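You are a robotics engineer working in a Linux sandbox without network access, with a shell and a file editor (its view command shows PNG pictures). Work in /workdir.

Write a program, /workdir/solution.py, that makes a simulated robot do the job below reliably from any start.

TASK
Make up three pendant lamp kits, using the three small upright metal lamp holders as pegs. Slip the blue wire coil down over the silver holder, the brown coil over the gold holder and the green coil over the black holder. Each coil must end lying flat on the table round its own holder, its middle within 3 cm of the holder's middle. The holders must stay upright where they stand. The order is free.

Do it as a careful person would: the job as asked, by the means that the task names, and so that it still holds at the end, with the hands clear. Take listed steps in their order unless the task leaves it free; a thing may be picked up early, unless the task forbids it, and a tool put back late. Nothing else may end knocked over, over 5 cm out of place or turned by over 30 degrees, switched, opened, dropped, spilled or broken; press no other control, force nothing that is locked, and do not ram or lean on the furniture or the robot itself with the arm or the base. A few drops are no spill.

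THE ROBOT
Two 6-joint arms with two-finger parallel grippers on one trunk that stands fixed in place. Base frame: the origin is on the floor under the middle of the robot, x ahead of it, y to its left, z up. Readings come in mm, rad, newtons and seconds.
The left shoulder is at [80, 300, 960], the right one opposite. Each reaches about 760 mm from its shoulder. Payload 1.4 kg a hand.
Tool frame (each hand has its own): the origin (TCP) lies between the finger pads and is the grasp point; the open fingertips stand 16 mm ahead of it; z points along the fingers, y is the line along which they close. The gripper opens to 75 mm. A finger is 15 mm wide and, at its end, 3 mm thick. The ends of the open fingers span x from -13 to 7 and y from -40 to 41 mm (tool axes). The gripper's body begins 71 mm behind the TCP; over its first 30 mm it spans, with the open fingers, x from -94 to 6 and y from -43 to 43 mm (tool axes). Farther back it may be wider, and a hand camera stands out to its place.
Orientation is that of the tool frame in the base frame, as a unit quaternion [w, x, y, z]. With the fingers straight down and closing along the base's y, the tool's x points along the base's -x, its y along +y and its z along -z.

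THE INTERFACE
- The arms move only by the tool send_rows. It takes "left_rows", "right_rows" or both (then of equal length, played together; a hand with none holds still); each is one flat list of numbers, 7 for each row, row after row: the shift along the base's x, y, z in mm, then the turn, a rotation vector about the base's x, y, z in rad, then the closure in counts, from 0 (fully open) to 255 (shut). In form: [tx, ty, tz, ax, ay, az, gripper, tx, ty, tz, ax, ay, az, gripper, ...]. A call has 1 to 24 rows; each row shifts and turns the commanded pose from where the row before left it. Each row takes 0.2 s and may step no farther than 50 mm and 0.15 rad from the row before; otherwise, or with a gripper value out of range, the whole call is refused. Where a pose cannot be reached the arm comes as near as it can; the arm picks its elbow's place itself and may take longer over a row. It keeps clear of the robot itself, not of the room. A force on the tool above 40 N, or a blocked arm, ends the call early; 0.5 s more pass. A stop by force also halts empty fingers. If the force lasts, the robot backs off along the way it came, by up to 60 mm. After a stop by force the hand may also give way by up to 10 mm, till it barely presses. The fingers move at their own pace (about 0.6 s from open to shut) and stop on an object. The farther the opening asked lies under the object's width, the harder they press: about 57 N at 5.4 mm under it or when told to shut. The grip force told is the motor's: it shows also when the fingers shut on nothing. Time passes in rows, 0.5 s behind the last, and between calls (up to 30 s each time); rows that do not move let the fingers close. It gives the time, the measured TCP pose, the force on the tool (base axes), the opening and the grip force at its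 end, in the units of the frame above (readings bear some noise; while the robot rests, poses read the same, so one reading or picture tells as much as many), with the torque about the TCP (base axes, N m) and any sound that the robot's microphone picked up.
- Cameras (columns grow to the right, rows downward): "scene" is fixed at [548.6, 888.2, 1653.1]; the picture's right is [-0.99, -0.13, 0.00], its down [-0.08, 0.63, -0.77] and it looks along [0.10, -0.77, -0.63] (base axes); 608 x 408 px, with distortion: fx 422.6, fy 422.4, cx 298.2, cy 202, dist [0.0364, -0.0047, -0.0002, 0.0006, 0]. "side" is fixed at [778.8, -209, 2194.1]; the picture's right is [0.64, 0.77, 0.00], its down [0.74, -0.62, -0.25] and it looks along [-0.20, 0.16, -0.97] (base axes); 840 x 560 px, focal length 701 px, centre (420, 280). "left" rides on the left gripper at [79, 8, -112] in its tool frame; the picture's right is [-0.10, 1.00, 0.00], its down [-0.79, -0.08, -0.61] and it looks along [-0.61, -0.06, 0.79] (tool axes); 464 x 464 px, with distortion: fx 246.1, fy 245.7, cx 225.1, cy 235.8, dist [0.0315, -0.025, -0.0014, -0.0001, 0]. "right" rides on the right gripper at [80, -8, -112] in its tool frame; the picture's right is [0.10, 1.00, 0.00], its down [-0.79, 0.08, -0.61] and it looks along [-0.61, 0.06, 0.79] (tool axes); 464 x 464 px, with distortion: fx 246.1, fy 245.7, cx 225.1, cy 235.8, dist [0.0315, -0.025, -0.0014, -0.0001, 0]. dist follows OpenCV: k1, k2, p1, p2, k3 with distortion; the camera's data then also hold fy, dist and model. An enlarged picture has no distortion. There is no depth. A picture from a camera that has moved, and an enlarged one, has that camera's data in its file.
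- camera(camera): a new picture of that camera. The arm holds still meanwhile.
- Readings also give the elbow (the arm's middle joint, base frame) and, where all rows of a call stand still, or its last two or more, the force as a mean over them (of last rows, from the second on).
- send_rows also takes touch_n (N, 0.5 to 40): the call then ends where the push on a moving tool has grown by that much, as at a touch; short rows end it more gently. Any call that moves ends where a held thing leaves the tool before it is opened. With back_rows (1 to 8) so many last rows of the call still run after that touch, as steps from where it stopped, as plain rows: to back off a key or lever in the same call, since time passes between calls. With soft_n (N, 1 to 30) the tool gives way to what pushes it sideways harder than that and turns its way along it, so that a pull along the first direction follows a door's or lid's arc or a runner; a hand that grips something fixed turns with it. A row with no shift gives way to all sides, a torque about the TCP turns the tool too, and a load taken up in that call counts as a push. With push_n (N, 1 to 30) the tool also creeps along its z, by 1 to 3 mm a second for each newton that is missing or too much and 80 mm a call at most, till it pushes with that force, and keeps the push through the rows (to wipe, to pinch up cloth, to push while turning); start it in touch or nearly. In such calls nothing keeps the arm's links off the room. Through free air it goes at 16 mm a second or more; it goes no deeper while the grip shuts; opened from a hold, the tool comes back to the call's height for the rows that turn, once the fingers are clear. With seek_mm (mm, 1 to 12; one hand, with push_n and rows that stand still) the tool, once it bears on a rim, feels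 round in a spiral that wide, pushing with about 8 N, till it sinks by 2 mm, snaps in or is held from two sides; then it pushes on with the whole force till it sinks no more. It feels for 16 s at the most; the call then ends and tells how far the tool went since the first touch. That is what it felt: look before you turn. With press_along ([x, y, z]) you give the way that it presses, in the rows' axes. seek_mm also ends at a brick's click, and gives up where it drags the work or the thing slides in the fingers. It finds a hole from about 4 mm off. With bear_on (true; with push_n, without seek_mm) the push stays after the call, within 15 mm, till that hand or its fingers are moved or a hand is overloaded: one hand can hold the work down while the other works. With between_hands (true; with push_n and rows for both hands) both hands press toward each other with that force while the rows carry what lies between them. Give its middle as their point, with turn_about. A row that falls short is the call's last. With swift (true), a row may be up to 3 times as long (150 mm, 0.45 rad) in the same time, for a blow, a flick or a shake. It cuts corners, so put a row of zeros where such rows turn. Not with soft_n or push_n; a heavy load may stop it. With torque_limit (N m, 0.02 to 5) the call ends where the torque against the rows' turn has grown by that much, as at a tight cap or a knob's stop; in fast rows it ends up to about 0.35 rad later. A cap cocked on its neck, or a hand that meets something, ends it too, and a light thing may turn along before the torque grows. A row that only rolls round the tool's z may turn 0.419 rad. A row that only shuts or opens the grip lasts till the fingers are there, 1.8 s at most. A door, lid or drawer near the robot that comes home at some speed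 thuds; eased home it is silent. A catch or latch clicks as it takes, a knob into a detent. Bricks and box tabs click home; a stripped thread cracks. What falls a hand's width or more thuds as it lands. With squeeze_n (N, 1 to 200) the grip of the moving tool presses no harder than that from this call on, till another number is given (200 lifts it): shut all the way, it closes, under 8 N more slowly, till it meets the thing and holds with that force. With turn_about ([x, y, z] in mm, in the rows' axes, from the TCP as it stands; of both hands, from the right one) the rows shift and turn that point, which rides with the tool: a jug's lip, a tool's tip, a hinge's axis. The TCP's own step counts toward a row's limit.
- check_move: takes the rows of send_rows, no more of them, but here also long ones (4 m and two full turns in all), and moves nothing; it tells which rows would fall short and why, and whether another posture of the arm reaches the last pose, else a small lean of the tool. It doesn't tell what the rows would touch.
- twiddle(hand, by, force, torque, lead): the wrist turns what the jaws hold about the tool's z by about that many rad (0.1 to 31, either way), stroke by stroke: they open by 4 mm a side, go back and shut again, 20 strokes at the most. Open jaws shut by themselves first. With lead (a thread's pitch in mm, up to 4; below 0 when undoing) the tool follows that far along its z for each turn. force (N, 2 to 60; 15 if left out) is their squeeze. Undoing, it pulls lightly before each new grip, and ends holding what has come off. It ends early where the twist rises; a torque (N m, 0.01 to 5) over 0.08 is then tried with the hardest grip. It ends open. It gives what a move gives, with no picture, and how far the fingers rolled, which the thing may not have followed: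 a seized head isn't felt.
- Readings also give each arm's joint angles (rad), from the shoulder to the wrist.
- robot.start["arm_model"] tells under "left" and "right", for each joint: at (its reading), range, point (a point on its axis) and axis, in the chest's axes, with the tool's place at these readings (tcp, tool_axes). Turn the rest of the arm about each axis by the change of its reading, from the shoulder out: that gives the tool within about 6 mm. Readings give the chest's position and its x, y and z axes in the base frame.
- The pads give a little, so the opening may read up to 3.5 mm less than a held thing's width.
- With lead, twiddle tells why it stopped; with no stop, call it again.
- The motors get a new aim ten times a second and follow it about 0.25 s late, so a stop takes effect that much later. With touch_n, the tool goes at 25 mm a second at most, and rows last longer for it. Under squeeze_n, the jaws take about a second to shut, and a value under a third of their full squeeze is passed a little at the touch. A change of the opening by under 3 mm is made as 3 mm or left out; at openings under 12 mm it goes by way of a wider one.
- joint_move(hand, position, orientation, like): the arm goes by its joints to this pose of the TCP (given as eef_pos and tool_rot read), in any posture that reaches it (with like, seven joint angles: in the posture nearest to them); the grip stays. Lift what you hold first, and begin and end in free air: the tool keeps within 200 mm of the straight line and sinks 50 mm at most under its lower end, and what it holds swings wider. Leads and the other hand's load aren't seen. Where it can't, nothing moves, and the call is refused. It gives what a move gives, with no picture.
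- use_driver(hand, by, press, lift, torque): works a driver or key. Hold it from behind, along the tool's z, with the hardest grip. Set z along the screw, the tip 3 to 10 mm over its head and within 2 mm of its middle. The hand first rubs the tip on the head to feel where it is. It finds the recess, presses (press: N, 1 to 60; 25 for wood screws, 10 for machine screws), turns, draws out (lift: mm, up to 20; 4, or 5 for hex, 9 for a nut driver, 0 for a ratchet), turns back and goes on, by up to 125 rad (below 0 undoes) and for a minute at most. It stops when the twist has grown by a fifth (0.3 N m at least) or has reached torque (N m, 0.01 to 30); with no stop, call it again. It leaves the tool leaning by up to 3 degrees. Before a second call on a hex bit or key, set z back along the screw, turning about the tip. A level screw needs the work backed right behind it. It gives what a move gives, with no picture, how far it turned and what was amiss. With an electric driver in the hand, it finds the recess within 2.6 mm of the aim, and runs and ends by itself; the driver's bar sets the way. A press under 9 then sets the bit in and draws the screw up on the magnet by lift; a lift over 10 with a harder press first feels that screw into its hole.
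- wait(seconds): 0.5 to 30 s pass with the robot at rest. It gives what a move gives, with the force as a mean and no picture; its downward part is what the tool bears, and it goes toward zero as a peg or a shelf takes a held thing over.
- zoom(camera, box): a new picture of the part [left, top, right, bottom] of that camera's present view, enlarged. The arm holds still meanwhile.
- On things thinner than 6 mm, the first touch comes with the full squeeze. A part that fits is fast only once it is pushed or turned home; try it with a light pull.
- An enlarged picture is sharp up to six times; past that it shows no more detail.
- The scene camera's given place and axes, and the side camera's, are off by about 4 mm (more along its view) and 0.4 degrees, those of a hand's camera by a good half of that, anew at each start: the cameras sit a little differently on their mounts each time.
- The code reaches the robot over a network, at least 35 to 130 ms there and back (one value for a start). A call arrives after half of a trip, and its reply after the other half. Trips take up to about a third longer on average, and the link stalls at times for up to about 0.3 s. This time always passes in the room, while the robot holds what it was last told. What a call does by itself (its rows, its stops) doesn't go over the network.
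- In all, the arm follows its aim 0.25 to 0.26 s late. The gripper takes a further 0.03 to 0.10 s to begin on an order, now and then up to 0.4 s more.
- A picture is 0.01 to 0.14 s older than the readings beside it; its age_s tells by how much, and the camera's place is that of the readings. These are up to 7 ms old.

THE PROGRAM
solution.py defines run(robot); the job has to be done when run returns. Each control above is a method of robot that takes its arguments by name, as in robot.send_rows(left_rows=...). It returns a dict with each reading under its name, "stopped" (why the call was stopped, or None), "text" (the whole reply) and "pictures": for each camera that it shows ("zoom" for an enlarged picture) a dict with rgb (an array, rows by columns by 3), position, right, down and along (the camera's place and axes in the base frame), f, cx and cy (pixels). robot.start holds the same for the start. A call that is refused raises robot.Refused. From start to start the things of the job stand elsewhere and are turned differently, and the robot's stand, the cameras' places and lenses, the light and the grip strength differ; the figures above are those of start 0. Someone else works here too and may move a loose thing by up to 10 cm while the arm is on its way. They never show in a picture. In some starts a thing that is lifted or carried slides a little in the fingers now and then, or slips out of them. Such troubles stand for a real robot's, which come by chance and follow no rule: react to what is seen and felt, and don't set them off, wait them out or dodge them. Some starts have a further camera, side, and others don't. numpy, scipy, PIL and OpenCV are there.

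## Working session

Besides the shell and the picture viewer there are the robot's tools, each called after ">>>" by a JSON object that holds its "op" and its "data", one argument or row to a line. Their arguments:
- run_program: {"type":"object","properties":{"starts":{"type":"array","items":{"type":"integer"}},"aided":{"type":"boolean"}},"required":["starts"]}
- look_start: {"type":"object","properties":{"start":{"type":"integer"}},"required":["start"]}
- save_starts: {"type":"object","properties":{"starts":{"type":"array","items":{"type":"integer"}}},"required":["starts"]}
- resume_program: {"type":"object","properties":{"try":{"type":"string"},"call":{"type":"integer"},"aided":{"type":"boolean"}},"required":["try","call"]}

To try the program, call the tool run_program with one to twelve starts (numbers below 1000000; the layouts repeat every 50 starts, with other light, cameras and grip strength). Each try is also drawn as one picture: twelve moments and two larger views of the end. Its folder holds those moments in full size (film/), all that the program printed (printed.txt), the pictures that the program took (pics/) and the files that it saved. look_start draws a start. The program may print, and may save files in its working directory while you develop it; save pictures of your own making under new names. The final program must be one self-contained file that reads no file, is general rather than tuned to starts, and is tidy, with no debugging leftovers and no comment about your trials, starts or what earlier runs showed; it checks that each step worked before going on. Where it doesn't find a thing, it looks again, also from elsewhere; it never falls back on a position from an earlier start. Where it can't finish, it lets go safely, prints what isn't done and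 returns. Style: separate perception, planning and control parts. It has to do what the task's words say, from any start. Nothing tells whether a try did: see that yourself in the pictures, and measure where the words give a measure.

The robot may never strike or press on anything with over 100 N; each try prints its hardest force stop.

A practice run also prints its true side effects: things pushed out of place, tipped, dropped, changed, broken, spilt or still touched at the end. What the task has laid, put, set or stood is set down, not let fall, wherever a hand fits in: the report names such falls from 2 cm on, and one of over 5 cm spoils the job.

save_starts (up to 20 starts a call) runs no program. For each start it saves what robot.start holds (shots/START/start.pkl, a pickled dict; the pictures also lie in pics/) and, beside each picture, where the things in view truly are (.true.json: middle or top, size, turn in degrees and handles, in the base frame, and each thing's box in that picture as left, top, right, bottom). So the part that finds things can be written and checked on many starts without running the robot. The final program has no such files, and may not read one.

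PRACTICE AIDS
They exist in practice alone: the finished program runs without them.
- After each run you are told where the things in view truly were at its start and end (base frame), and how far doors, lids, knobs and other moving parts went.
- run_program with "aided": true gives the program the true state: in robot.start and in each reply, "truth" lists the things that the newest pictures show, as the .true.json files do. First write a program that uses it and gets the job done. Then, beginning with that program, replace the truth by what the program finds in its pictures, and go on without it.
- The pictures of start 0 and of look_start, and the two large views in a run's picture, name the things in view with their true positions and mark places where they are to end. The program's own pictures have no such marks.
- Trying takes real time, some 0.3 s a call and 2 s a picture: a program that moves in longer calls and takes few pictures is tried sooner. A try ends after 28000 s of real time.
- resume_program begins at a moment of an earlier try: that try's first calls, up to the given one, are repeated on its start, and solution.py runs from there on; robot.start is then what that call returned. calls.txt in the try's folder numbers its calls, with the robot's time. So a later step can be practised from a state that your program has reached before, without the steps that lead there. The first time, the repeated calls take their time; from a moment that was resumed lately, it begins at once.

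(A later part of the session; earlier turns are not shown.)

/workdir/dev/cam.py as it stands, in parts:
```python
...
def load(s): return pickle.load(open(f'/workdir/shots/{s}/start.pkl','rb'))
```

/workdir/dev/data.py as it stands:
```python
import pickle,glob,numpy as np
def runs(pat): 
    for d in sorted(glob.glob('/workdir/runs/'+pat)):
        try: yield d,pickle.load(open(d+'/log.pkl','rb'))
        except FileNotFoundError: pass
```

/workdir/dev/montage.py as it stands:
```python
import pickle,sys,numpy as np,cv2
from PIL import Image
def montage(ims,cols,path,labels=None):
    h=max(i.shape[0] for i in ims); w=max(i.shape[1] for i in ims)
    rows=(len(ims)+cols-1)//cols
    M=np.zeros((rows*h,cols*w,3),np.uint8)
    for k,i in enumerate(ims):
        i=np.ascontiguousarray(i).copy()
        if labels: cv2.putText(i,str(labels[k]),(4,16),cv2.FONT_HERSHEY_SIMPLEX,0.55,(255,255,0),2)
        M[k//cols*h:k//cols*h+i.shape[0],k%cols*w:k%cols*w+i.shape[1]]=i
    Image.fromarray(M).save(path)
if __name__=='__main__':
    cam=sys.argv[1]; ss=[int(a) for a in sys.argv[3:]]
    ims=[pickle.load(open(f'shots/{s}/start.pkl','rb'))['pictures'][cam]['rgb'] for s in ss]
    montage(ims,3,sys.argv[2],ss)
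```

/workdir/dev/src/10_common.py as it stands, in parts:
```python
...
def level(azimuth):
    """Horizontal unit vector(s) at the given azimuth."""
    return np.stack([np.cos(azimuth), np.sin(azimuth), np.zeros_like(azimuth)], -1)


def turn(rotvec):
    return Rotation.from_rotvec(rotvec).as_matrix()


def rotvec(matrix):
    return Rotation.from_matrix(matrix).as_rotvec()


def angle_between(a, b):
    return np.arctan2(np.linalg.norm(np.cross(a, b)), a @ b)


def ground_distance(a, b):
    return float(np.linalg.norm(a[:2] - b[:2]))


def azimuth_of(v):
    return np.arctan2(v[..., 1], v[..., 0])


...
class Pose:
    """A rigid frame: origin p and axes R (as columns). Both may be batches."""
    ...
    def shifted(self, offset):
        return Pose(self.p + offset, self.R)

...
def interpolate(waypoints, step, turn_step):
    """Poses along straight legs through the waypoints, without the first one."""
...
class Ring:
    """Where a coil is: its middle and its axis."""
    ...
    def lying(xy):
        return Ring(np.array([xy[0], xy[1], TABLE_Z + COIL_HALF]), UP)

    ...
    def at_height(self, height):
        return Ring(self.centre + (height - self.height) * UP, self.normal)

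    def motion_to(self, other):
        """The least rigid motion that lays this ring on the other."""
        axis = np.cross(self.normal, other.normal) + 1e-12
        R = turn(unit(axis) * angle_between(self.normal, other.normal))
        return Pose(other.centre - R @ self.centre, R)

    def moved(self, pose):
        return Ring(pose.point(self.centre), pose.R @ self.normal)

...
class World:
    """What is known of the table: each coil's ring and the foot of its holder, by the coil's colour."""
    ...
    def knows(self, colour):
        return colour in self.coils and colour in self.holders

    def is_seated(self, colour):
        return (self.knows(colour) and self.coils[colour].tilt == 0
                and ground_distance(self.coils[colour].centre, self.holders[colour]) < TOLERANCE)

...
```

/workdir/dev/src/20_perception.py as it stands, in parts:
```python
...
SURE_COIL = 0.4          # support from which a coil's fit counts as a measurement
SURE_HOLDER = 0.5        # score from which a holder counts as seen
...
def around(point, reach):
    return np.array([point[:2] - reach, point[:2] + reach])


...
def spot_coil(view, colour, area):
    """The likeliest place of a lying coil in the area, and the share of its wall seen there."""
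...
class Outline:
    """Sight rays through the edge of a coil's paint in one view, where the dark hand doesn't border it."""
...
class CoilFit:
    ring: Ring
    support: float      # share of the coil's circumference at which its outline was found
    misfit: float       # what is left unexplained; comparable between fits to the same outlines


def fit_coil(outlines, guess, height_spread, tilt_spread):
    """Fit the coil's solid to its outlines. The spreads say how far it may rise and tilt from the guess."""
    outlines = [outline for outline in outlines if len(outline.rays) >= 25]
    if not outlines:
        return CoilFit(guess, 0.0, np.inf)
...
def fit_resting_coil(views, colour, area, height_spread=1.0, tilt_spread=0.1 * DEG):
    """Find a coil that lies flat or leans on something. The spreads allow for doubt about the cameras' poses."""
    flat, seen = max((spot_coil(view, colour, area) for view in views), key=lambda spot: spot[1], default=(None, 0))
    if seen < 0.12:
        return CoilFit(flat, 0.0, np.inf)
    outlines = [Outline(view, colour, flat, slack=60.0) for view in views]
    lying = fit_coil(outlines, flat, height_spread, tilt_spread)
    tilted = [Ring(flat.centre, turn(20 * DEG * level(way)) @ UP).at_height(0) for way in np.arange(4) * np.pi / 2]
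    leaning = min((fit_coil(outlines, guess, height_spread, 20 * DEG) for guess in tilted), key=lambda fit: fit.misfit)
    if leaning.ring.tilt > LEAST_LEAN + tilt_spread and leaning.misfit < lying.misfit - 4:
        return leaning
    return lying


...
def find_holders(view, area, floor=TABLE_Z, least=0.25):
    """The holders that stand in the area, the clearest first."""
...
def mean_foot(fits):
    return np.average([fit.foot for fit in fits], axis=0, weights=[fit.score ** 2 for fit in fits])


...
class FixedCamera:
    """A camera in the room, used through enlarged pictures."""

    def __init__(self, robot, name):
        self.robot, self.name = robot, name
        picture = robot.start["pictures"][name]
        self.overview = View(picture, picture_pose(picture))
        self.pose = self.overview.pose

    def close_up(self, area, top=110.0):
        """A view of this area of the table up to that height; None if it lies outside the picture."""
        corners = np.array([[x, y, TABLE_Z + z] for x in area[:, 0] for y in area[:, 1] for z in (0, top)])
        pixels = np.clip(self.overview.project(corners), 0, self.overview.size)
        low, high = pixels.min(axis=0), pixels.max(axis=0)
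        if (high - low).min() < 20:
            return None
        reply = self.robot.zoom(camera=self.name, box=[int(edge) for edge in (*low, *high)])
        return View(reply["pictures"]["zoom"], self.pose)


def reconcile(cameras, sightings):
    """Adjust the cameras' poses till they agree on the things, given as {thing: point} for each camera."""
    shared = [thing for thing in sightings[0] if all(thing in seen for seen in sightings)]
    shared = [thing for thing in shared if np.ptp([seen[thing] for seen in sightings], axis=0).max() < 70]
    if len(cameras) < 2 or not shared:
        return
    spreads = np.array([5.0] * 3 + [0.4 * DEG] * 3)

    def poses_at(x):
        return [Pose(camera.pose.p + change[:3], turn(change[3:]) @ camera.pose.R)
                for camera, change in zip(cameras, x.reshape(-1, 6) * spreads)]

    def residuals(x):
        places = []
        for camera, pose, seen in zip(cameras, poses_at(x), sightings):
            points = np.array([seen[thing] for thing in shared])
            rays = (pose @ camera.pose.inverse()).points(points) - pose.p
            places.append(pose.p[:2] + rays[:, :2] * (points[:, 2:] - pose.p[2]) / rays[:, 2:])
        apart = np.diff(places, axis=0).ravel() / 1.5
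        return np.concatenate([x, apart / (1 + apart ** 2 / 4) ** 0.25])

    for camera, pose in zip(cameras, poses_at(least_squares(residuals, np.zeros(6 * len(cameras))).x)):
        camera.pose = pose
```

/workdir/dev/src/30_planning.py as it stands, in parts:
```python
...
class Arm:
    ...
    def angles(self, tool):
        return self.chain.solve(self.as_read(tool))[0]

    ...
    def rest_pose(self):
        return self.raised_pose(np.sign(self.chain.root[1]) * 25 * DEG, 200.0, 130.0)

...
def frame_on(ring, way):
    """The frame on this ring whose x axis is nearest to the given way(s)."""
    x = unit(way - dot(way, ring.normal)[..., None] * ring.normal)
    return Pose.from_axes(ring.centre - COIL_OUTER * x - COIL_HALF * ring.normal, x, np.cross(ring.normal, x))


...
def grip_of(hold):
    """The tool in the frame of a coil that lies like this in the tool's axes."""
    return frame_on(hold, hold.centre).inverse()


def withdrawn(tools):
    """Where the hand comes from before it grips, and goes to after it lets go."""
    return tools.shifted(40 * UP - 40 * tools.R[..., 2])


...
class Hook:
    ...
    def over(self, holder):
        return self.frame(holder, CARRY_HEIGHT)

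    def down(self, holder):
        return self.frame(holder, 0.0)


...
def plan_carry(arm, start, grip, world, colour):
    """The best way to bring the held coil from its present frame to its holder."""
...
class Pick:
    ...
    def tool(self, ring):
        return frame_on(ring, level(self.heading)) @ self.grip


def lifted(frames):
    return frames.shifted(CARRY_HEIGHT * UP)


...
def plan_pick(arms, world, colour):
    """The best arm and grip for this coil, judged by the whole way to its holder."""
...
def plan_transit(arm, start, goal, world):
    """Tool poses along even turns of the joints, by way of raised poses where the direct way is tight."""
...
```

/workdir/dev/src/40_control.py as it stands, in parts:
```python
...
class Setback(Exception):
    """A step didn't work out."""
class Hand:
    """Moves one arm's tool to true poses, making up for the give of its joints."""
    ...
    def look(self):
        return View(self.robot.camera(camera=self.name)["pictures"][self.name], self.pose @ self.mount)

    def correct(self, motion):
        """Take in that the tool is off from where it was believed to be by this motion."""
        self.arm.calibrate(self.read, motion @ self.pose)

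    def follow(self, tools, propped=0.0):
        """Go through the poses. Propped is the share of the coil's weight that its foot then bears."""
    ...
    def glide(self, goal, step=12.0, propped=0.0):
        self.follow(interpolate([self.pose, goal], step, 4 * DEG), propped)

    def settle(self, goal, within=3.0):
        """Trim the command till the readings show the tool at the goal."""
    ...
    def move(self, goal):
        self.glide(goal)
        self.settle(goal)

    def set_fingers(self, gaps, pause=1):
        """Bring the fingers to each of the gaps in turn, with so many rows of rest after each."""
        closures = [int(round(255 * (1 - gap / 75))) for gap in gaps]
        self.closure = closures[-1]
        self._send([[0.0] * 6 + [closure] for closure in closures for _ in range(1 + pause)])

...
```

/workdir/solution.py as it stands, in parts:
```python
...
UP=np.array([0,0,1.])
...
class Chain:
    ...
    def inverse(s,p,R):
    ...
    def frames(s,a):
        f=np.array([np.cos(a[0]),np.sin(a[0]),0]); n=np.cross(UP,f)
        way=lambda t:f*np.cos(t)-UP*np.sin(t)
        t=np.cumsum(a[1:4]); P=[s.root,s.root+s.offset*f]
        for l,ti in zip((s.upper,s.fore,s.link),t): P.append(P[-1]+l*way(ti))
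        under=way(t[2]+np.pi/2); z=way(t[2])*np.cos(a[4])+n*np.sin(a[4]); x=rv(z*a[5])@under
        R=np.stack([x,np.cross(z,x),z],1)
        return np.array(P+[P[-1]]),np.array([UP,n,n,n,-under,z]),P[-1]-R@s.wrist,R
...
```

```bash
cd /workdir/dev; df -h /workdir | tail -1; nproc; python3 - <<'E'
s=open('src/20_perception.py').read()
s=s.replace('''    misfit: float       # what is left unexplained; comparable between fits to the same outlines
''','''    misfit: float       # what is left unexplained; comparable between fits to the same outlines
    leans: bool = False

    @property
    def at_rest(self):
        return self.ring.at_height(0) if self.leans else Ring.lying(self.ring.centre)
''').replace('''        return leaning
''','''        return replace(leaning, leans=True)
''')
a=s.index('def reconcile')
s=s[:a]+'''def sight_things(views):
    """What the views of one camera show, as {(kind, colour): (score, point)}."""
    colours = {finish: colour for colour, finish in KITS.items()}
    sightings = []
    for view, area in views:
        for colour in KITS:
            ring, seen = spot_coil(view, colour, area)
            if seen > 0.3:
                fit = fit_coil([Outline(view, colour, ring)], ring, 1.0, 0.1 * DEG)
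                if fit.support >= SURE_COIL:
                    sightings.append((fit.support + seen, ("coil", colour), fit.ring.centre))
        sightings += [(fit.score, ("holder", colours[fit.finish]), fit.foot)
                      for fit in find_holders(view, area) if fit.score > SURE_HOLDER and fit.finish]
    return {thing: (score, point) for score, thing, point in sorted(sightings, key=lambda sighting: sighting[0])}


def reproject(point, old, new):
    """Where a point that a camera at the old pose saw lies, at the same height, if it was at the new pose."""
    ray = (new @ old.inverse()).point(point) - new.p
    return new.p + ray * (point[2] - new.p[2]) / ray[2]


def reconcile(poses, sightings):
    """Adjust two cameras' poses, within what they may be off by, till they agree on where things are."""
    pairs = [[seen[thing][1] for seen in sightings] for thing in sightings[0] if thing in sightings[1]]
    pairs = [pair for pair in pairs if ground_distance(*pair) < 70]
    spreads = np.array([5.0] * 3 + [0.4 * DEG] * 3)

    def poses_at(x):
        return [Pose(pose.p + change[:3], turn(change[3:]) @ pose.R)
                for pose, change in zip(poses, x.reshape(2, 6) * spreads)]

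    def residuals(x):
        places = [[reproject(*args)[:2] for args in zip(pair, poses, poses_at(x))] for pair in pairs]
        apart = np.ravel([first - second for first, second in places]) / 1.5
        return np.concatenate([x, apart / (1 + apart ** 2 / 4) ** 0.25])

    return poses_at(least_squares(residuals, np.zeros(12)).x)
'''
open('src/20_perception.py','w').write(s)
E
cat > src/50_job.py <<'E'


# =============================================================================
# The job
# =============================================================================

ATTEMPTS = 5             # for each coil


class Job:
    def __init__(self, robot):
        self.hands = {name: Hand(robot, name) for name in ("left", "right")}
        self.cameras = [FixedCamera(robot, name) for name in ("scene", "side") if name in robot.start["pictures"]]
        self.world = World()
        self.attempts = dict.fromkeys(KITS, 0)

    def run(self):
        for hand in self.hands.values():
            hand.glide(hand.pose.shifted(max(TABLE_Z + 120 - hand.pose.p[2], 0) * UP), step=40.0)
            self.transit(hand, hand.arm.rest_pose())
        self.survey()
        while (pick := self.next_pick()) is not None:
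            self.attempts[pick.colour] += 1
            self.make_kit(pick)
        for colour, finish in KITS.items():
            if not self.world.is_seated(colour):
                print(f"Not done: the {colour} coil does not lie round the {finish} holder.")

    def next_pick(self):
        arms = [hand.arm for hand in self.hands.values()]
        todo = [colour for colour in KITS if self.world.knows(colour) and not self.world.is_seated(colour)
                and self.attempts[colour] < ATTEMPTS]
        picks = [plan_pick(arms, self.world, colour) for colour in todo]
        return min(filter(None, picks), key=lambda pick: pick.cost, default=None)

    def make_kit(self, pick):
        hand, colour = self.hands[pick.arm.name], pick.colour
        try:
            self.take(hand, pick)
            self.deliver(hand, colour)
        except Setback as setback:
            print(f"The {colour} coil: {setback}.")
        self.let_go(hand, colour)
        self.transit(hand, hand.arm.rest_pose())
        self.review(colour)

    # ---- looking ----

    def close_ups(self, *points, reach):
        area = np.array([np.min(points, axis=0)[:2] - reach, np.max(points, axis=0)[:2] + reach])
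        return [view for camera in self.cameras if (view := camera.close_up(area))]

    def survey(self):
        """Find the things anywhere on the table with the fixed cameras."""
        areas = [np.array([[360.0, y - 200], [880.0, y + 200]]) for y in (-300, -30, 240)]
        sightings = [sight_things([(view, area + [[-60], [60]]) for area in areas if (view := camera.close_up(area))])
                     for camera in self.cameras]
        poses = [camera.pose for camera in self.cameras]
        adjusted = reconcile(poses, sightings) if len(poses) == 2 else poses
        found = [(score, thing, reproject(point, old, new))
                 for seen, old, new in zip(sightings, poses, adjusted) for thing, (score, point) in seen.items()]
        for camera, pose in zip(self.cameras, adjusted):
            camera.pose = pose
        for _, (kind, colour), point in sorted(found, key=lambda entry: entry[0]):
            if kind == "coil":
                self.world.coils[colour] = Ring.lying(point)
            else:
                self.world.holders[colour] = point

    def review(self, colour):
        """Look again at a coil that is out of the hand, and at its holder."""
        last = self.world.coils[colour].centre
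        views = self.close_ups(last, self.world.holders[colour], reach=150)
        self.update_holder(views, colour)
        fit = fit_resting_coil(views, colour, around(last, 150))
        if fit.support >= SURE_COIL:
            self.world.coils[colour] = fit.at_rest

    def update_holder(self, views, colour):
        fits = [fit for view in views if (fit := refind_holder(view, self.world, colour))]
        if fits:
            self.world.holders[colour] = mean_foot(fits)
        return bool(fits)

    def sight_coil(self, hand, colour):
        """Measure the coil from just above it, and by that where the hand truly is."""
        last = self.world.coils[colour]
        near = fit_resting_coil([hand.look()], colour, around(last.centre, 130), 15.0, 4 * DEG)
        if near.support < SURE_COIL:
            raise Setback("it isn't where it was")
        far = fit_resting_coil(self.close_ups(near.ring.centre, reach=140), colour, around(near.ring.centre, 50))
        if far.support >= SURE_COIL:
            self.world.coils[colour] = far.at_rest
        elif near.leans or last.tilt > 0 or ground_distance(near.ring.centre, last.centre) > 25:
            self.world.coils[colour] = near.at_rest
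        hand.correct(near.ring.motion_to(self.world.coils[colour]))

    def track(self, hand, colour, standing=False):
        """Measure how the coil lies in the fingers, where it truly is, and where its holder is."""
        if not hand.grips_wall:
            raise Setback("it slipped from the fingers")
        view, believed = hand.look(), hand.hold.moved(hand.pose)
        held = fit_coil([Outline(view, colour, believed)], believed, 10.0, 10 * DEG)
        if held.support >= 0.3:
            believed = held.ring
            hand.hold = believed.moved(hand.pose.inverse())
        guess = believed.at_height(0) if standing else believed
        views = self.close_ups(guess.centre, self.world.holders[colour], reach=120)
        seen = fit_coil([Outline(far, colour, guess) for far in views], guess, 1.5 if standing else 6.0, 3 * DEG)
        hand.correct(believed.motion_to(seen.ring if seen.support >= SURE_COIL else guess))
        view.pose = hand.pose @ hand.mount
        if not self.update_holder(views, colour) or seen.support < SURE_COIL:
            self.update_holder([view], colour)

    # ---- handling ----

    def transit(self, hand, goal):
        hand.trim = np.zeros(6)
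        hand.follow(plan_transit(hand.arm, hand.pose, goal, self.world))

    def take(self, hand, pick):
        """Grip the coil's wall, following the coil if it has been moved."""
        colour = pick.colour
        hand.set_fingers([OPEN_GAP], pause=0)
        for _ in range(4):
            expected = self.world.coils[colour]
            self.transit(hand, withdrawn(pick.tool(expected)))
            self.sight_coil(hand, colour)
            ring = self.world.coils[colour]
            if ground_distance(ring.centre, expected.centre) > 25 or angle_between(ring.normal, expected.normal) > 8 * DEG:
                pick = plan_pick([hand.arm], self.world, colour)
                if pick is None:
                    raise Setback("it was moved out of this arm's way")
                continue
            hand.move(withdrawn(pick.tool(ring)))
            hand.move(pick.tool(ring))
            check = fit_coil([Outline(hand.look(), colour, ring)], ring, 10.0, 4 * DEG)
            if check.support >= 0.3 and np.linalg.norm(check.ring.centre - ring.centre) < 11:
                hand.correct(check.ring.motion_to(ring))
                hand.set_fingers([0.0])
                if not hand.grips_wall:
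                    raise Setback("the fingers missed its wall")
                hand.hold = ring.moved(hand.pose.inverse())
                return
            hand.glide(withdrawn(hand.pose))
        raise Setback("the hand couldn't be set on its wall")

    def deliver(self, hand, colour):
        """Bring the held coil over its holder and stand it on its foot there."""
        self.lift(hand)
        for _ in range(4):
            hook = self.approach(hand, colour)
            if self.hook_on(hand, colour, hook):
                return
        raise Setback("it couldn't be lined up with its holder")

    def lift(self, hand):
        start, goal = hand.pose, lifted(hand.pose)
        hand.trim = np.zeros(6)
        hand.follow([start, start, start, *interpolate([start, goal], 9.0, 1.0)][:6], propped=[1, 0.6, 0.3, 0, 0, 0])
        hand.settle(goal, within=6.0)

    def lower(self, hand, tool):
        """Go down till the coil's foot stands, and hand its weight over to the table."""
        sunk = tool.shifted(-4 * UP)
        hand.glide(sunk, step=6.0)
        hand.follow([sunk] * 4, propped=[0.2, 0.4, 0.6, 0.8])

    def approach(self, hand, colour):
        """Carry the coil to just before its holder; returns the hook to go on with."""
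        for _ in range(5):
            self.track(hand, colour)
            grip = grip_of(hand.hold)
            frame = hand.pose @ grip.inverse()
            carry = plan_carry(hand.arm, frame, grip, self.world, colour)
            if carry.cost >= IMPOSSIBLE:
                raise Setback("there is no clear way to its holder with this grip")
            goal = carry.frames[-1]
            if np.linalg.norm(goal.p - frame.p) < 30 and angle_between(goal.R[:, 0], frame.R[:, 0]) < 12 * DEG:
                return carry.hook
            hand.follow([step @ grip for step in interpolate([frame, *carry.frames], 14.0, 3 * DEG)])
            hand.settle(goal @ grip, within=5.0)
        raise Setback("it couldn't be brought up to its holder")

    def hook_on(self, hand, colour, hook):
        """Pass the coil's raised side over the holder and lower its foot; tells whether it stands right."""
        def miss():
            foot = (hand.pose @ grip_of(hand.hold).inverse()).p
            return ground_distance(foot, hook.down(self.world.holders[colour]).p)

        for _ in range(4):
            hand.move(hook.over(self.world.holders[colour]) @ grip_of(hand.hold))
            self.track(hand, colour)
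            if miss() > 30:
                return False
            if miss() > 7:
                continue
            self.lower(hand, hook.down(self.world.holders[colour]) @ grip_of(hand.hold))
            self.track(hand, colour, standing=True)
            if miss() < 10:
                return True
            self.lift(hand)
        return False

    def let_go(self, hand, colour):
        """Ease the coil down flat, if one is held, and draw the hand clear."""
        if hand.hold is not None:
            frame = hand.pose @ grip_of(hand.hold).inverse()
            if hand.grips_wall:
                if hand.hold.moved(hand.pose).height > 6:
                    self.lower(hand, hand.pose.shifted(-hand.hold.moved(hand.pose).height * UP))
                hand.set_fingers(np.arange(hand.gap - 3, LEAVE_GAP + 1.5, 3.1), pause=2)
            self.world.coils[colour] = Ring.lying(frame.p + COIL_OUTER * level(azimuth_of(frame.R[:, 0])))
            hand.hold = None
        elif hand.gap < LEAVE_GAP:
            hand.set_fingers([LEAVE_GAP])
        hand.trim = np.zeros(6)
        hand.glide(withdrawn(hand.pose))


def run(robot):
    Job(robot).run()
E
cat > trace.py <<'E'


# ======================= development tracing (not part of the final program) =======================
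import pickle as _pk, time as _time, traceback as _tb
np.set_printoptions(precision=1,suppress=True,linewidth=220)
_LOG=[]; _TXT=[]; _S={'job':None,'truth':[],'t':0,'n':0,'tag':''}
def _say(*a): _TXT.append(f"[{_S['n']:3d} {_S['t']:5.1f}] "+' '.join(str(x) for x in a))
def _pack(r):
    r=dict(r); r['pictures']={k:{**p,'rgb':cv2.imencode('.png',np.ascontiguousarray(p['rgb']),[cv2.IMWRITE_PNG_COMPRESSION,1])[1]} for k,p in r.get('pictures',{}).items()}
    return r
def _state():
    j=_S['job']
    if j is None: return None
    ring=lambda r:None if r is None else (r.centre,r.normal)
    return dict(hands={n:dict(read=(h.read.p,h.read.R),pose=(h.pose.p,h.pose.R),hold=ring(h.hold),cmd=(h.command.p,h.command.R),trim=h.trim.copy(),gap=h.gap) for n,h in j.hands.items()},
        coils={c:ring(r) for c,r in j.world.coils.items()},holders=dict(j.world.holders),cams={c.name:(c.pose.p,c.pose.R) for c in j.cameras})
class _Robot:
    def __init__(s,r):
        s._r=r; s.start=dict(r.start); s.Refused=r.Refused
        if HIDE: s.start['pictures']={k:v for k,v in r.start['pictures'].items() if k not in HIDE}
        _LOG.append(dict(call='start',kw={},reply=_pack(r.start),state=None,tag=''))
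    def __getattr__(s,name):
        def f(**kw):
            st=_state(); r=getattr(s._r,name)(**kw); _S['n']+=1; _S['t']=r.get('time',_S['t'])
            if r.get('pictures') and 'truth' in r: _S['truth']=r['truth']+_S['truth']
            _LOG.append(dict(call=name,kw=kw,reply=_pack(r),state=st,tag=_S['tag']))
            if r.get('stopped') or 'sound' in r.get('text','').lower() or 'heard' in r.get('text','').lower(): _say('STOP/SOUND',r.get('stopped'),[l for l in r['text'].split('\n') if 'sound' in l.lower() or 'heard' in l.lower()])
            return r
        return f
def _true(name,p):
    c=[o for o in _S['truth'] if o['name']==name and np.linalg.norm(np.array(o['centre'])[:2]-p[:2])<70]
    return c[0] if c else None
def _wrap(cls,name,after=None):
    f=getattr(cls,name)
    def g(self,*a,**k):
        old=_S['tag']; 
        if cls is Job: _S['tag']=name; _S['job']=self
        t=_time.process_time()
        try: r=f(self,*a,**k)
        except Setback as e: _say(name,'SETBACK',e); raise
        finally: _S['tag']=old
        if after: after(self,r,*a,**k)
        return r
    setattr(cls,name,g)
def _rel(self,colour,ring):
    h=self.world.holders.get(colour); tc=_true('wire coil',ring.centre); th=None if h is None else _true('lamp holder',h)
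    s=f'ring {ring.centre} tilt {ring.tilt/DEG:.0f} h {ring.height:.0f}'
    if tc: s+=f" err {ring.centre-tc['centre']} dt {ring.tilt/DEG-tc['tilt']:.0f}"
    if h is not None: s+=f' holder {h[:2]}'
    if tc and th: s+=f" RELERR {(ring.centre-tc['centre']-h+th['centre'])[:2]}"
    return s
def _skew(h): return f'shift {h.arm.shift} skew {rotvec(h.arm.skew)/DEG}'
_wrap(Job,'survey',lambda s,r:_say('survey',{c:v.centre[:2] for c,v in s.world.coils.items()},{c:v[:2] for c,v in s.world.holders.items()}))
_wrap(Job,'next_pick',lambda s,r:r and _say('PICK',r.colour,r.arm.name,f'cost {r.cost:.1f} heading {r.heading/DEG:.0f} side {r.grip.R[0,1]:.0f} lean {np.arccos(-r.grip.R[2,2])/DEG:.0f}'))
_wrap(Job,'sight_coil',lambda s,r,h,c:_say('sight',_rel(s,c,s.world.coils[c]),_skew(h)))
_wrap(Job,'track',lambda s,r,h,c,standing=False:_say('track'+'*'*standing,_rel(s,c,h.hold.moved(h.pose)),_skew(h),'grip',grip_of(h.hold).p,grip_of(h.hold).R[0,2].round(2),'gap',h.gap))
_wrap(Job,'review',lambda s,r,c:_say('review',c,c in s.world.coils and _rel(s,c,s.world.coils[c]),'seated',s.world.is_seated(c)))
_wrap(Job,'approach',lambda s,r,h,c:_say(f'hook heading {r.heading/DEG:.0f} tilt {r.tilt/DEG:.0f} depth {r.depth:.0f}'))
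for _n in('take','lift','lower','hook_on','let_go','transit','run'): _wrap(Job,_n)
def _fol(s,r,tools,*a,**k):
    g=tools[-1]; _say('   ',_S['tag'],len(tools),'off',s.pose.p-g.p,'lag',(s.arm.angles(s.pose)-s.arm.angles(g))/DEG,'trim',s.trim/DEG)
_wrap(Hand,'follow',_fol)
_fc=fit_coil
def fit_coil(o,g,hs,ts):
    r=_fc(o,g,hs,ts)
    if ts<15*DEG and _S['tag']!='survey': _say('      fit',[len(x.rays) for x in o],f'sup {r.support:.2f} mis {r.misfit:.0f}',r.ring.centre-g.centre,f'{angle_between(r.ring.normal,g.normal)/DEG:.1f}')
    return r
_rh=refind_holder
def refind_holder(v,w,c):
    r=_rh(v,w,c); _say('      holder',v.size[0],r and f'{r.finish} {r.score:.2f} {(r.foot-w.holders[c])[:2]}'); return r
_run=run
def run(robot):
    t=_time.process_time()
    try: _run(_Robot(robot))
    except Exception: _say(_tb.format_exc()); print('CRASH',_tb.format_exc()[-300:])
    finally:
        _say(f'cpu {_time.process_time()-t:.0f}')
        _pk.dump(_LOG,open('log.pkl','wb')); open('trace.txt','w').write('\n'.join(_TXT)+'\n')
E
cat > build.sh <<'E'
#!/bin/bash
# build.sh [dev [hidden cameras]] : concatenates the sources into solution.py
cd /workdir/dev
cat src/*.py > ../solution.py
if [ "$1" = dev ]; then echo "HIDE='$2'.split()" >> ../solution.py; cat trace.py >> ../solution.py; [ -n "$3" ] && cat $3 >> ../solution.py; fi
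python3 -c "import ast;ast.parse(open('../solution.py').read())" && wc -l ../solution.py
E
chmod +x build.sh; mv trace.py tracing.py; sed -i 's/cat trace.py/cat tracing.py/' build.sh
cat > t7.py <<'E'
from lib import *
lay=pickle.load(open('layouts.pkl','rb'))
st=pickle.load(open('../shots/0/start.pkl','rb'))
arms=[Arm(st,n) for n in('left','right')]
print(np.degrees([arms[0].chain.lowest,arms[0].chain.highest]),np.degrees(arms[0].angles(arms[0].rest_pose())),arms[0].rest_pose().p)
for s,L in lay.items():
    w=World(); w.coils={c:Ring.lying(p) for c,p in L['coils'].items()}; w.holders={c:np.array([*p,880.]) for c,p in L['holders'].items()}
    out=[]; t=time.time()
    while True:
        ps=[plan_pick(arms,w,c) for c in KITS if not w.is_seated(c)]
        p=min(filter(None,ps),key=lambda p:p.cost,default=None)
        if p is None: break
        c=plan_carry(p.arm,lifted(frame_on(w.coils[p.colour],level(p.heading))),p.grip,w,p.colour)
        out.append(f'{p.colour[:2]} {p.arm.name[0]} c{p.cost:.1f} s{p.grip.R[0,1]:.0f} th{np.arccos(-p.grip.R[2,2])/DEG:.0f} h{p.heading/DEG:.0f}>{c.hook.heading/DEG:.0f} a{c.hook.tilt/DEG:.0f} d{c.hook.depth:.0f} z{c.frames[0].p[2]-880:.0f} t{np.arcsin(c.frames[0].R[2,0])/DEG:.0f} |')
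        w.coils[p.colour]=Ring.lying(w.holders[p.colour])
    print(s,*out,'' if len(out)==3 else 'FAIL',f'{time.time()-t:.0f}s')
E
python3 t7.py
```

```text
/dev/vda        252G  1.9G   80G   3% /
2
[[-172.99 -178.      5.73  -74.24  -88.01 -117.99]
 [ 148.01   28.    161.23  101.76   87.99  118.01]] [ 25.   -95.8   89.49  96.31   0.    -0.  ] [ 241.26  384.62 1010.  ]
0 gr r c0.7 s-1 th8 h-33>-19 a32 d74 z30 t32 | br r c0.9 s-1 th16 h-4>14 a32 d74 z30 t32 | bl l c1.4 s1 th24 h18>-2 a32 d74 z30 t32 |  3s
1 gr r c0.6 s1 th0 h-23>-6 a32 d74 z30 t0 | bl l c0.8 s1 th8 h22>8 a32 d74 z30 t32 | br r c2.5 s-1 th40 h-17>-2 a32 d74 z30 t0 |  3s
2 bl l c0.4 s-1 th0 h-1>2 a32 d74 z30 t0 | gr r c0.4 s1 th0 h-14>-8 a32 d74 z30 t0 | br l c1.9 s1 th24 h2>-6 a40 d74 z30 t0 |  3s
3 gr r c0.5 s-1 th0 h8>10 a36 d74 z30 t0 | bl l c0.8 s-1 th16 h-23>-12 a32 d74 z30 t0 | br r c0.8 s1 th0 h8>13 a32 d74 z30 t0 |  3s
4 bl l c0.5 s1 th0 h-10>-2 a32 d74 z30 t32 | gr r c0.7 s1 th16 h35>22 a32 d74 z30 t0 | br r c1.4 s-1 th24 h-8>10 a32 d74 z30 t32 |  3s
5 bl l c0.4 s-1 th0 h-2>-8 a32 d74 z30 t0 | gr r c0.4 s1 th0 h-7>-15 a32 d74 z30 t0 | br l c0.9 s1 th16 h-8>-19 a32 d74 z30 t32 |  3s
6 bl l c0.4 s1 th0 h-9>-9 a32 d74 z30 t0 | gr r c0.5 s-1 th0 h11>12 a36 d74 z30 t0 | br r c1.5 s-1 th24 h-13>9 a32 d74 z30 t32 |  3s
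7 bl l c0.4 s1 th0 h-4>-11 a32 d74 z30 t0 | gr r c0.7 s-1 th0 h20>11 a36 d74 z30 t0 | br l c1.0 s-1 th0 h-7>-13 a40 d74 z30 t0 |  3s
8 gr r c0.4 s1 th0 h-2>5 a32 d74 z30 t0 | bl l c0.8 s1 th16 h29>11 a32 d74 z30 t0 | br r c4.2 s1 th32 h60>27 a48 d74 z30 t0 |  2s
9 gr r c0.3 s1 th0 h-0>0 a32 d74 z30 t0 | bl l c0.3 s-1 th0 h-6>-7 a32 d74 z30 t0 | br r c0.9 s-1 th16 h7>20 a32 d74 z30 t32 |  3s
10 bl l c0.3 s-1 th0 h-1>2 a32 d74 z30 t0 | gr r c0.5 s1 th0 h-1>-5 a36 d74 z30 t0 | br r c1.3 s-1 th24 h4>16 a36 d74 z30 t0 |  3s
11 gr r c0.4 s-1 th0 h14>5 a32 d74 z30 t0 | bl l c0.5 s-1 th0 h7>5 a32 d74 z30 t32 | br l c2.0 s1 th32 h17>-0 a32 d74 z30 t32 |  3s
12 bl l c0.5 s1 th0 h-21>-14 a32 d74 z30 t32 | gr r c0.8 s1 th16 h21>15 a32 d74 z30 t0 | br r c1.1 s-1 th24 h-2>9 a32 d74 z30 t0 |  2s
13 gr r c0.3 s-1 th0 h-7>-6 a32 d74 z30 t0 | bl l c0.5 s1 th0 h-22>-24 a32 d74 z30 t32 | br r c1.4 s-1 th0 h29>25 a44 d74 z30 t0 |  3s
14 gr r c0.5 s-1 th0 h26>16 a32 d74 z30 t0 | bl l c0.5 s1 th0 h-16>-16 a36 d74 z30 t0 | br l c1.4 s1 th24 h13>-7 a32 d74 z30 t0 |  3s
15 bl l c0.3 s-1 th0 h-0>-7 a32 d74 z30 t0 | gr r c0.3 s-1 th0 h10>8 a32 d74 z30 t0 | br r c0.8 s-1 th16 h3>18 a32 d74 z30 t0 |  3s
16 gr r c0.5 s1 th0 h2>-5 a32 d74 z30 t32 | br r c0.8 s-1 th16 h-7>11 a32 d74 z30 t0 | bl l c1.0 s1 th16 h25>16 a32 d74 z30 t0 |  2s
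17 gr r c0.5 s1 th0 h-11>-19 a32 d74 z30 t0 | br r c0.7 s-1 th16 h0>13 a32 d74 z30 t0 | bl l c0.7 s1 th16 h21>9 a32 d74 z30 t0 |  3s
18 gr r c0.4 s-1 th0 h10>0 a32 d74 z30 t0 | bl l c0.5 s-1 th8 h-35>-22 a32 d74 z30 t0 | br r c3.4 s-1 th24 h7>7 a48 d74 z30 t0 |  3s
19 bl l c0.5 s-1 th0 h-11>5 a32 d74 z30 t0 | gr r c0.7 s-1 th8 h-27>-23 a32 d74 z30 t0 | br r c3.5 s-1 th16 h1>14 a48 d84 z30 t0 |  3s
```

```bash
cd /workdir/dev; ./build.sh dev
```

```text
1290 ../solution.py
```

>>> {"op": "run_program", "data": {
  "starts": [0,18],
  "aided": true
}}

```text
start 0: the program ran to its end; ended at 159 s after 119 calls; force stops 0; side effects: none; picture: runs/006_start0/film.png
truly, at the start (base frame, mm): wire coil middle [559.0, 102.0, 895.0], turned 177.0 degrees; store table top [680.0, -100.0, 880.0], turned -90.0 degrees; wire coil middle [487.0, -95.0, 895.0], turned -98.0 degrees; wire coil middle [507.0, -322.0, 895.0], turned 107.0 degrees; lamp holder middle [643.0, -334.0, 911.0], turned -180.0 degrees; lamp holder middle [613.0, -76.0, 911.0], turned -180.0 degrees; lamp holder middle [698.0, 96.0, 911.0], turned -180.0 degrees
truly, at the end (base frame, mm): wire coil middle [707.0, 94.0, 895.0], turned 145.0 degrees; store table top [680.0, -100.0, 880.0], turned -90.0 degrees; wire coil middle [616.0, -76.0, 895.0], turned -104.0 degrees; wire coil middle [654.0, -336.0, 895.0], turned 140.0 degrees; lamp holder middle [643.0, -334.0, 911.0], turned -180.0 degrees

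start 18: the program ran to its end; ended at 166 s after 120 calls; force stops 0; side effects: none; picture: runs/006_start18/film.png
truly, at the start (base frame, mm): wire coil middle [504.0, 265.0, 895.0], turned -95.0 degrees; store table top [680.0, -100.0, 880.0], turned -90.0 degrees; wire coil middle [476.0, 11.0, 895.0], turned 175.0 degrees; wire coil middle [477.0, -371.0, 895.0], turned -31.0 degrees; lamp holder middle [652.0, -379.0, 911.0], turned -180.0 degrees; lamp holder middle [689.0, 139.0, 911.0], turned -180.0 degrees
truly, at the end (base frame, mm): wire coil middle [695.0, 127.0, 895.0], turned -87.0 degrees; store table top [680.0, -100.0, 880.0], turned -90.0 degrees; wire coil middle [715.0, -52.0, 895.0], turned 169.0 degrees; wire coil middle [650.0, -383.0, 895.0], turned -25.0 degrees; lamp holder middle [652.0, -379.0, 911.0], turned -180.0 degrees
The brown coil: the right arm stopped: stopped in row 18 (right hand): the held thing left the tool; the commanded pose is now the measured one.
Not done: the brown coil does not lie round the gold holder.
```

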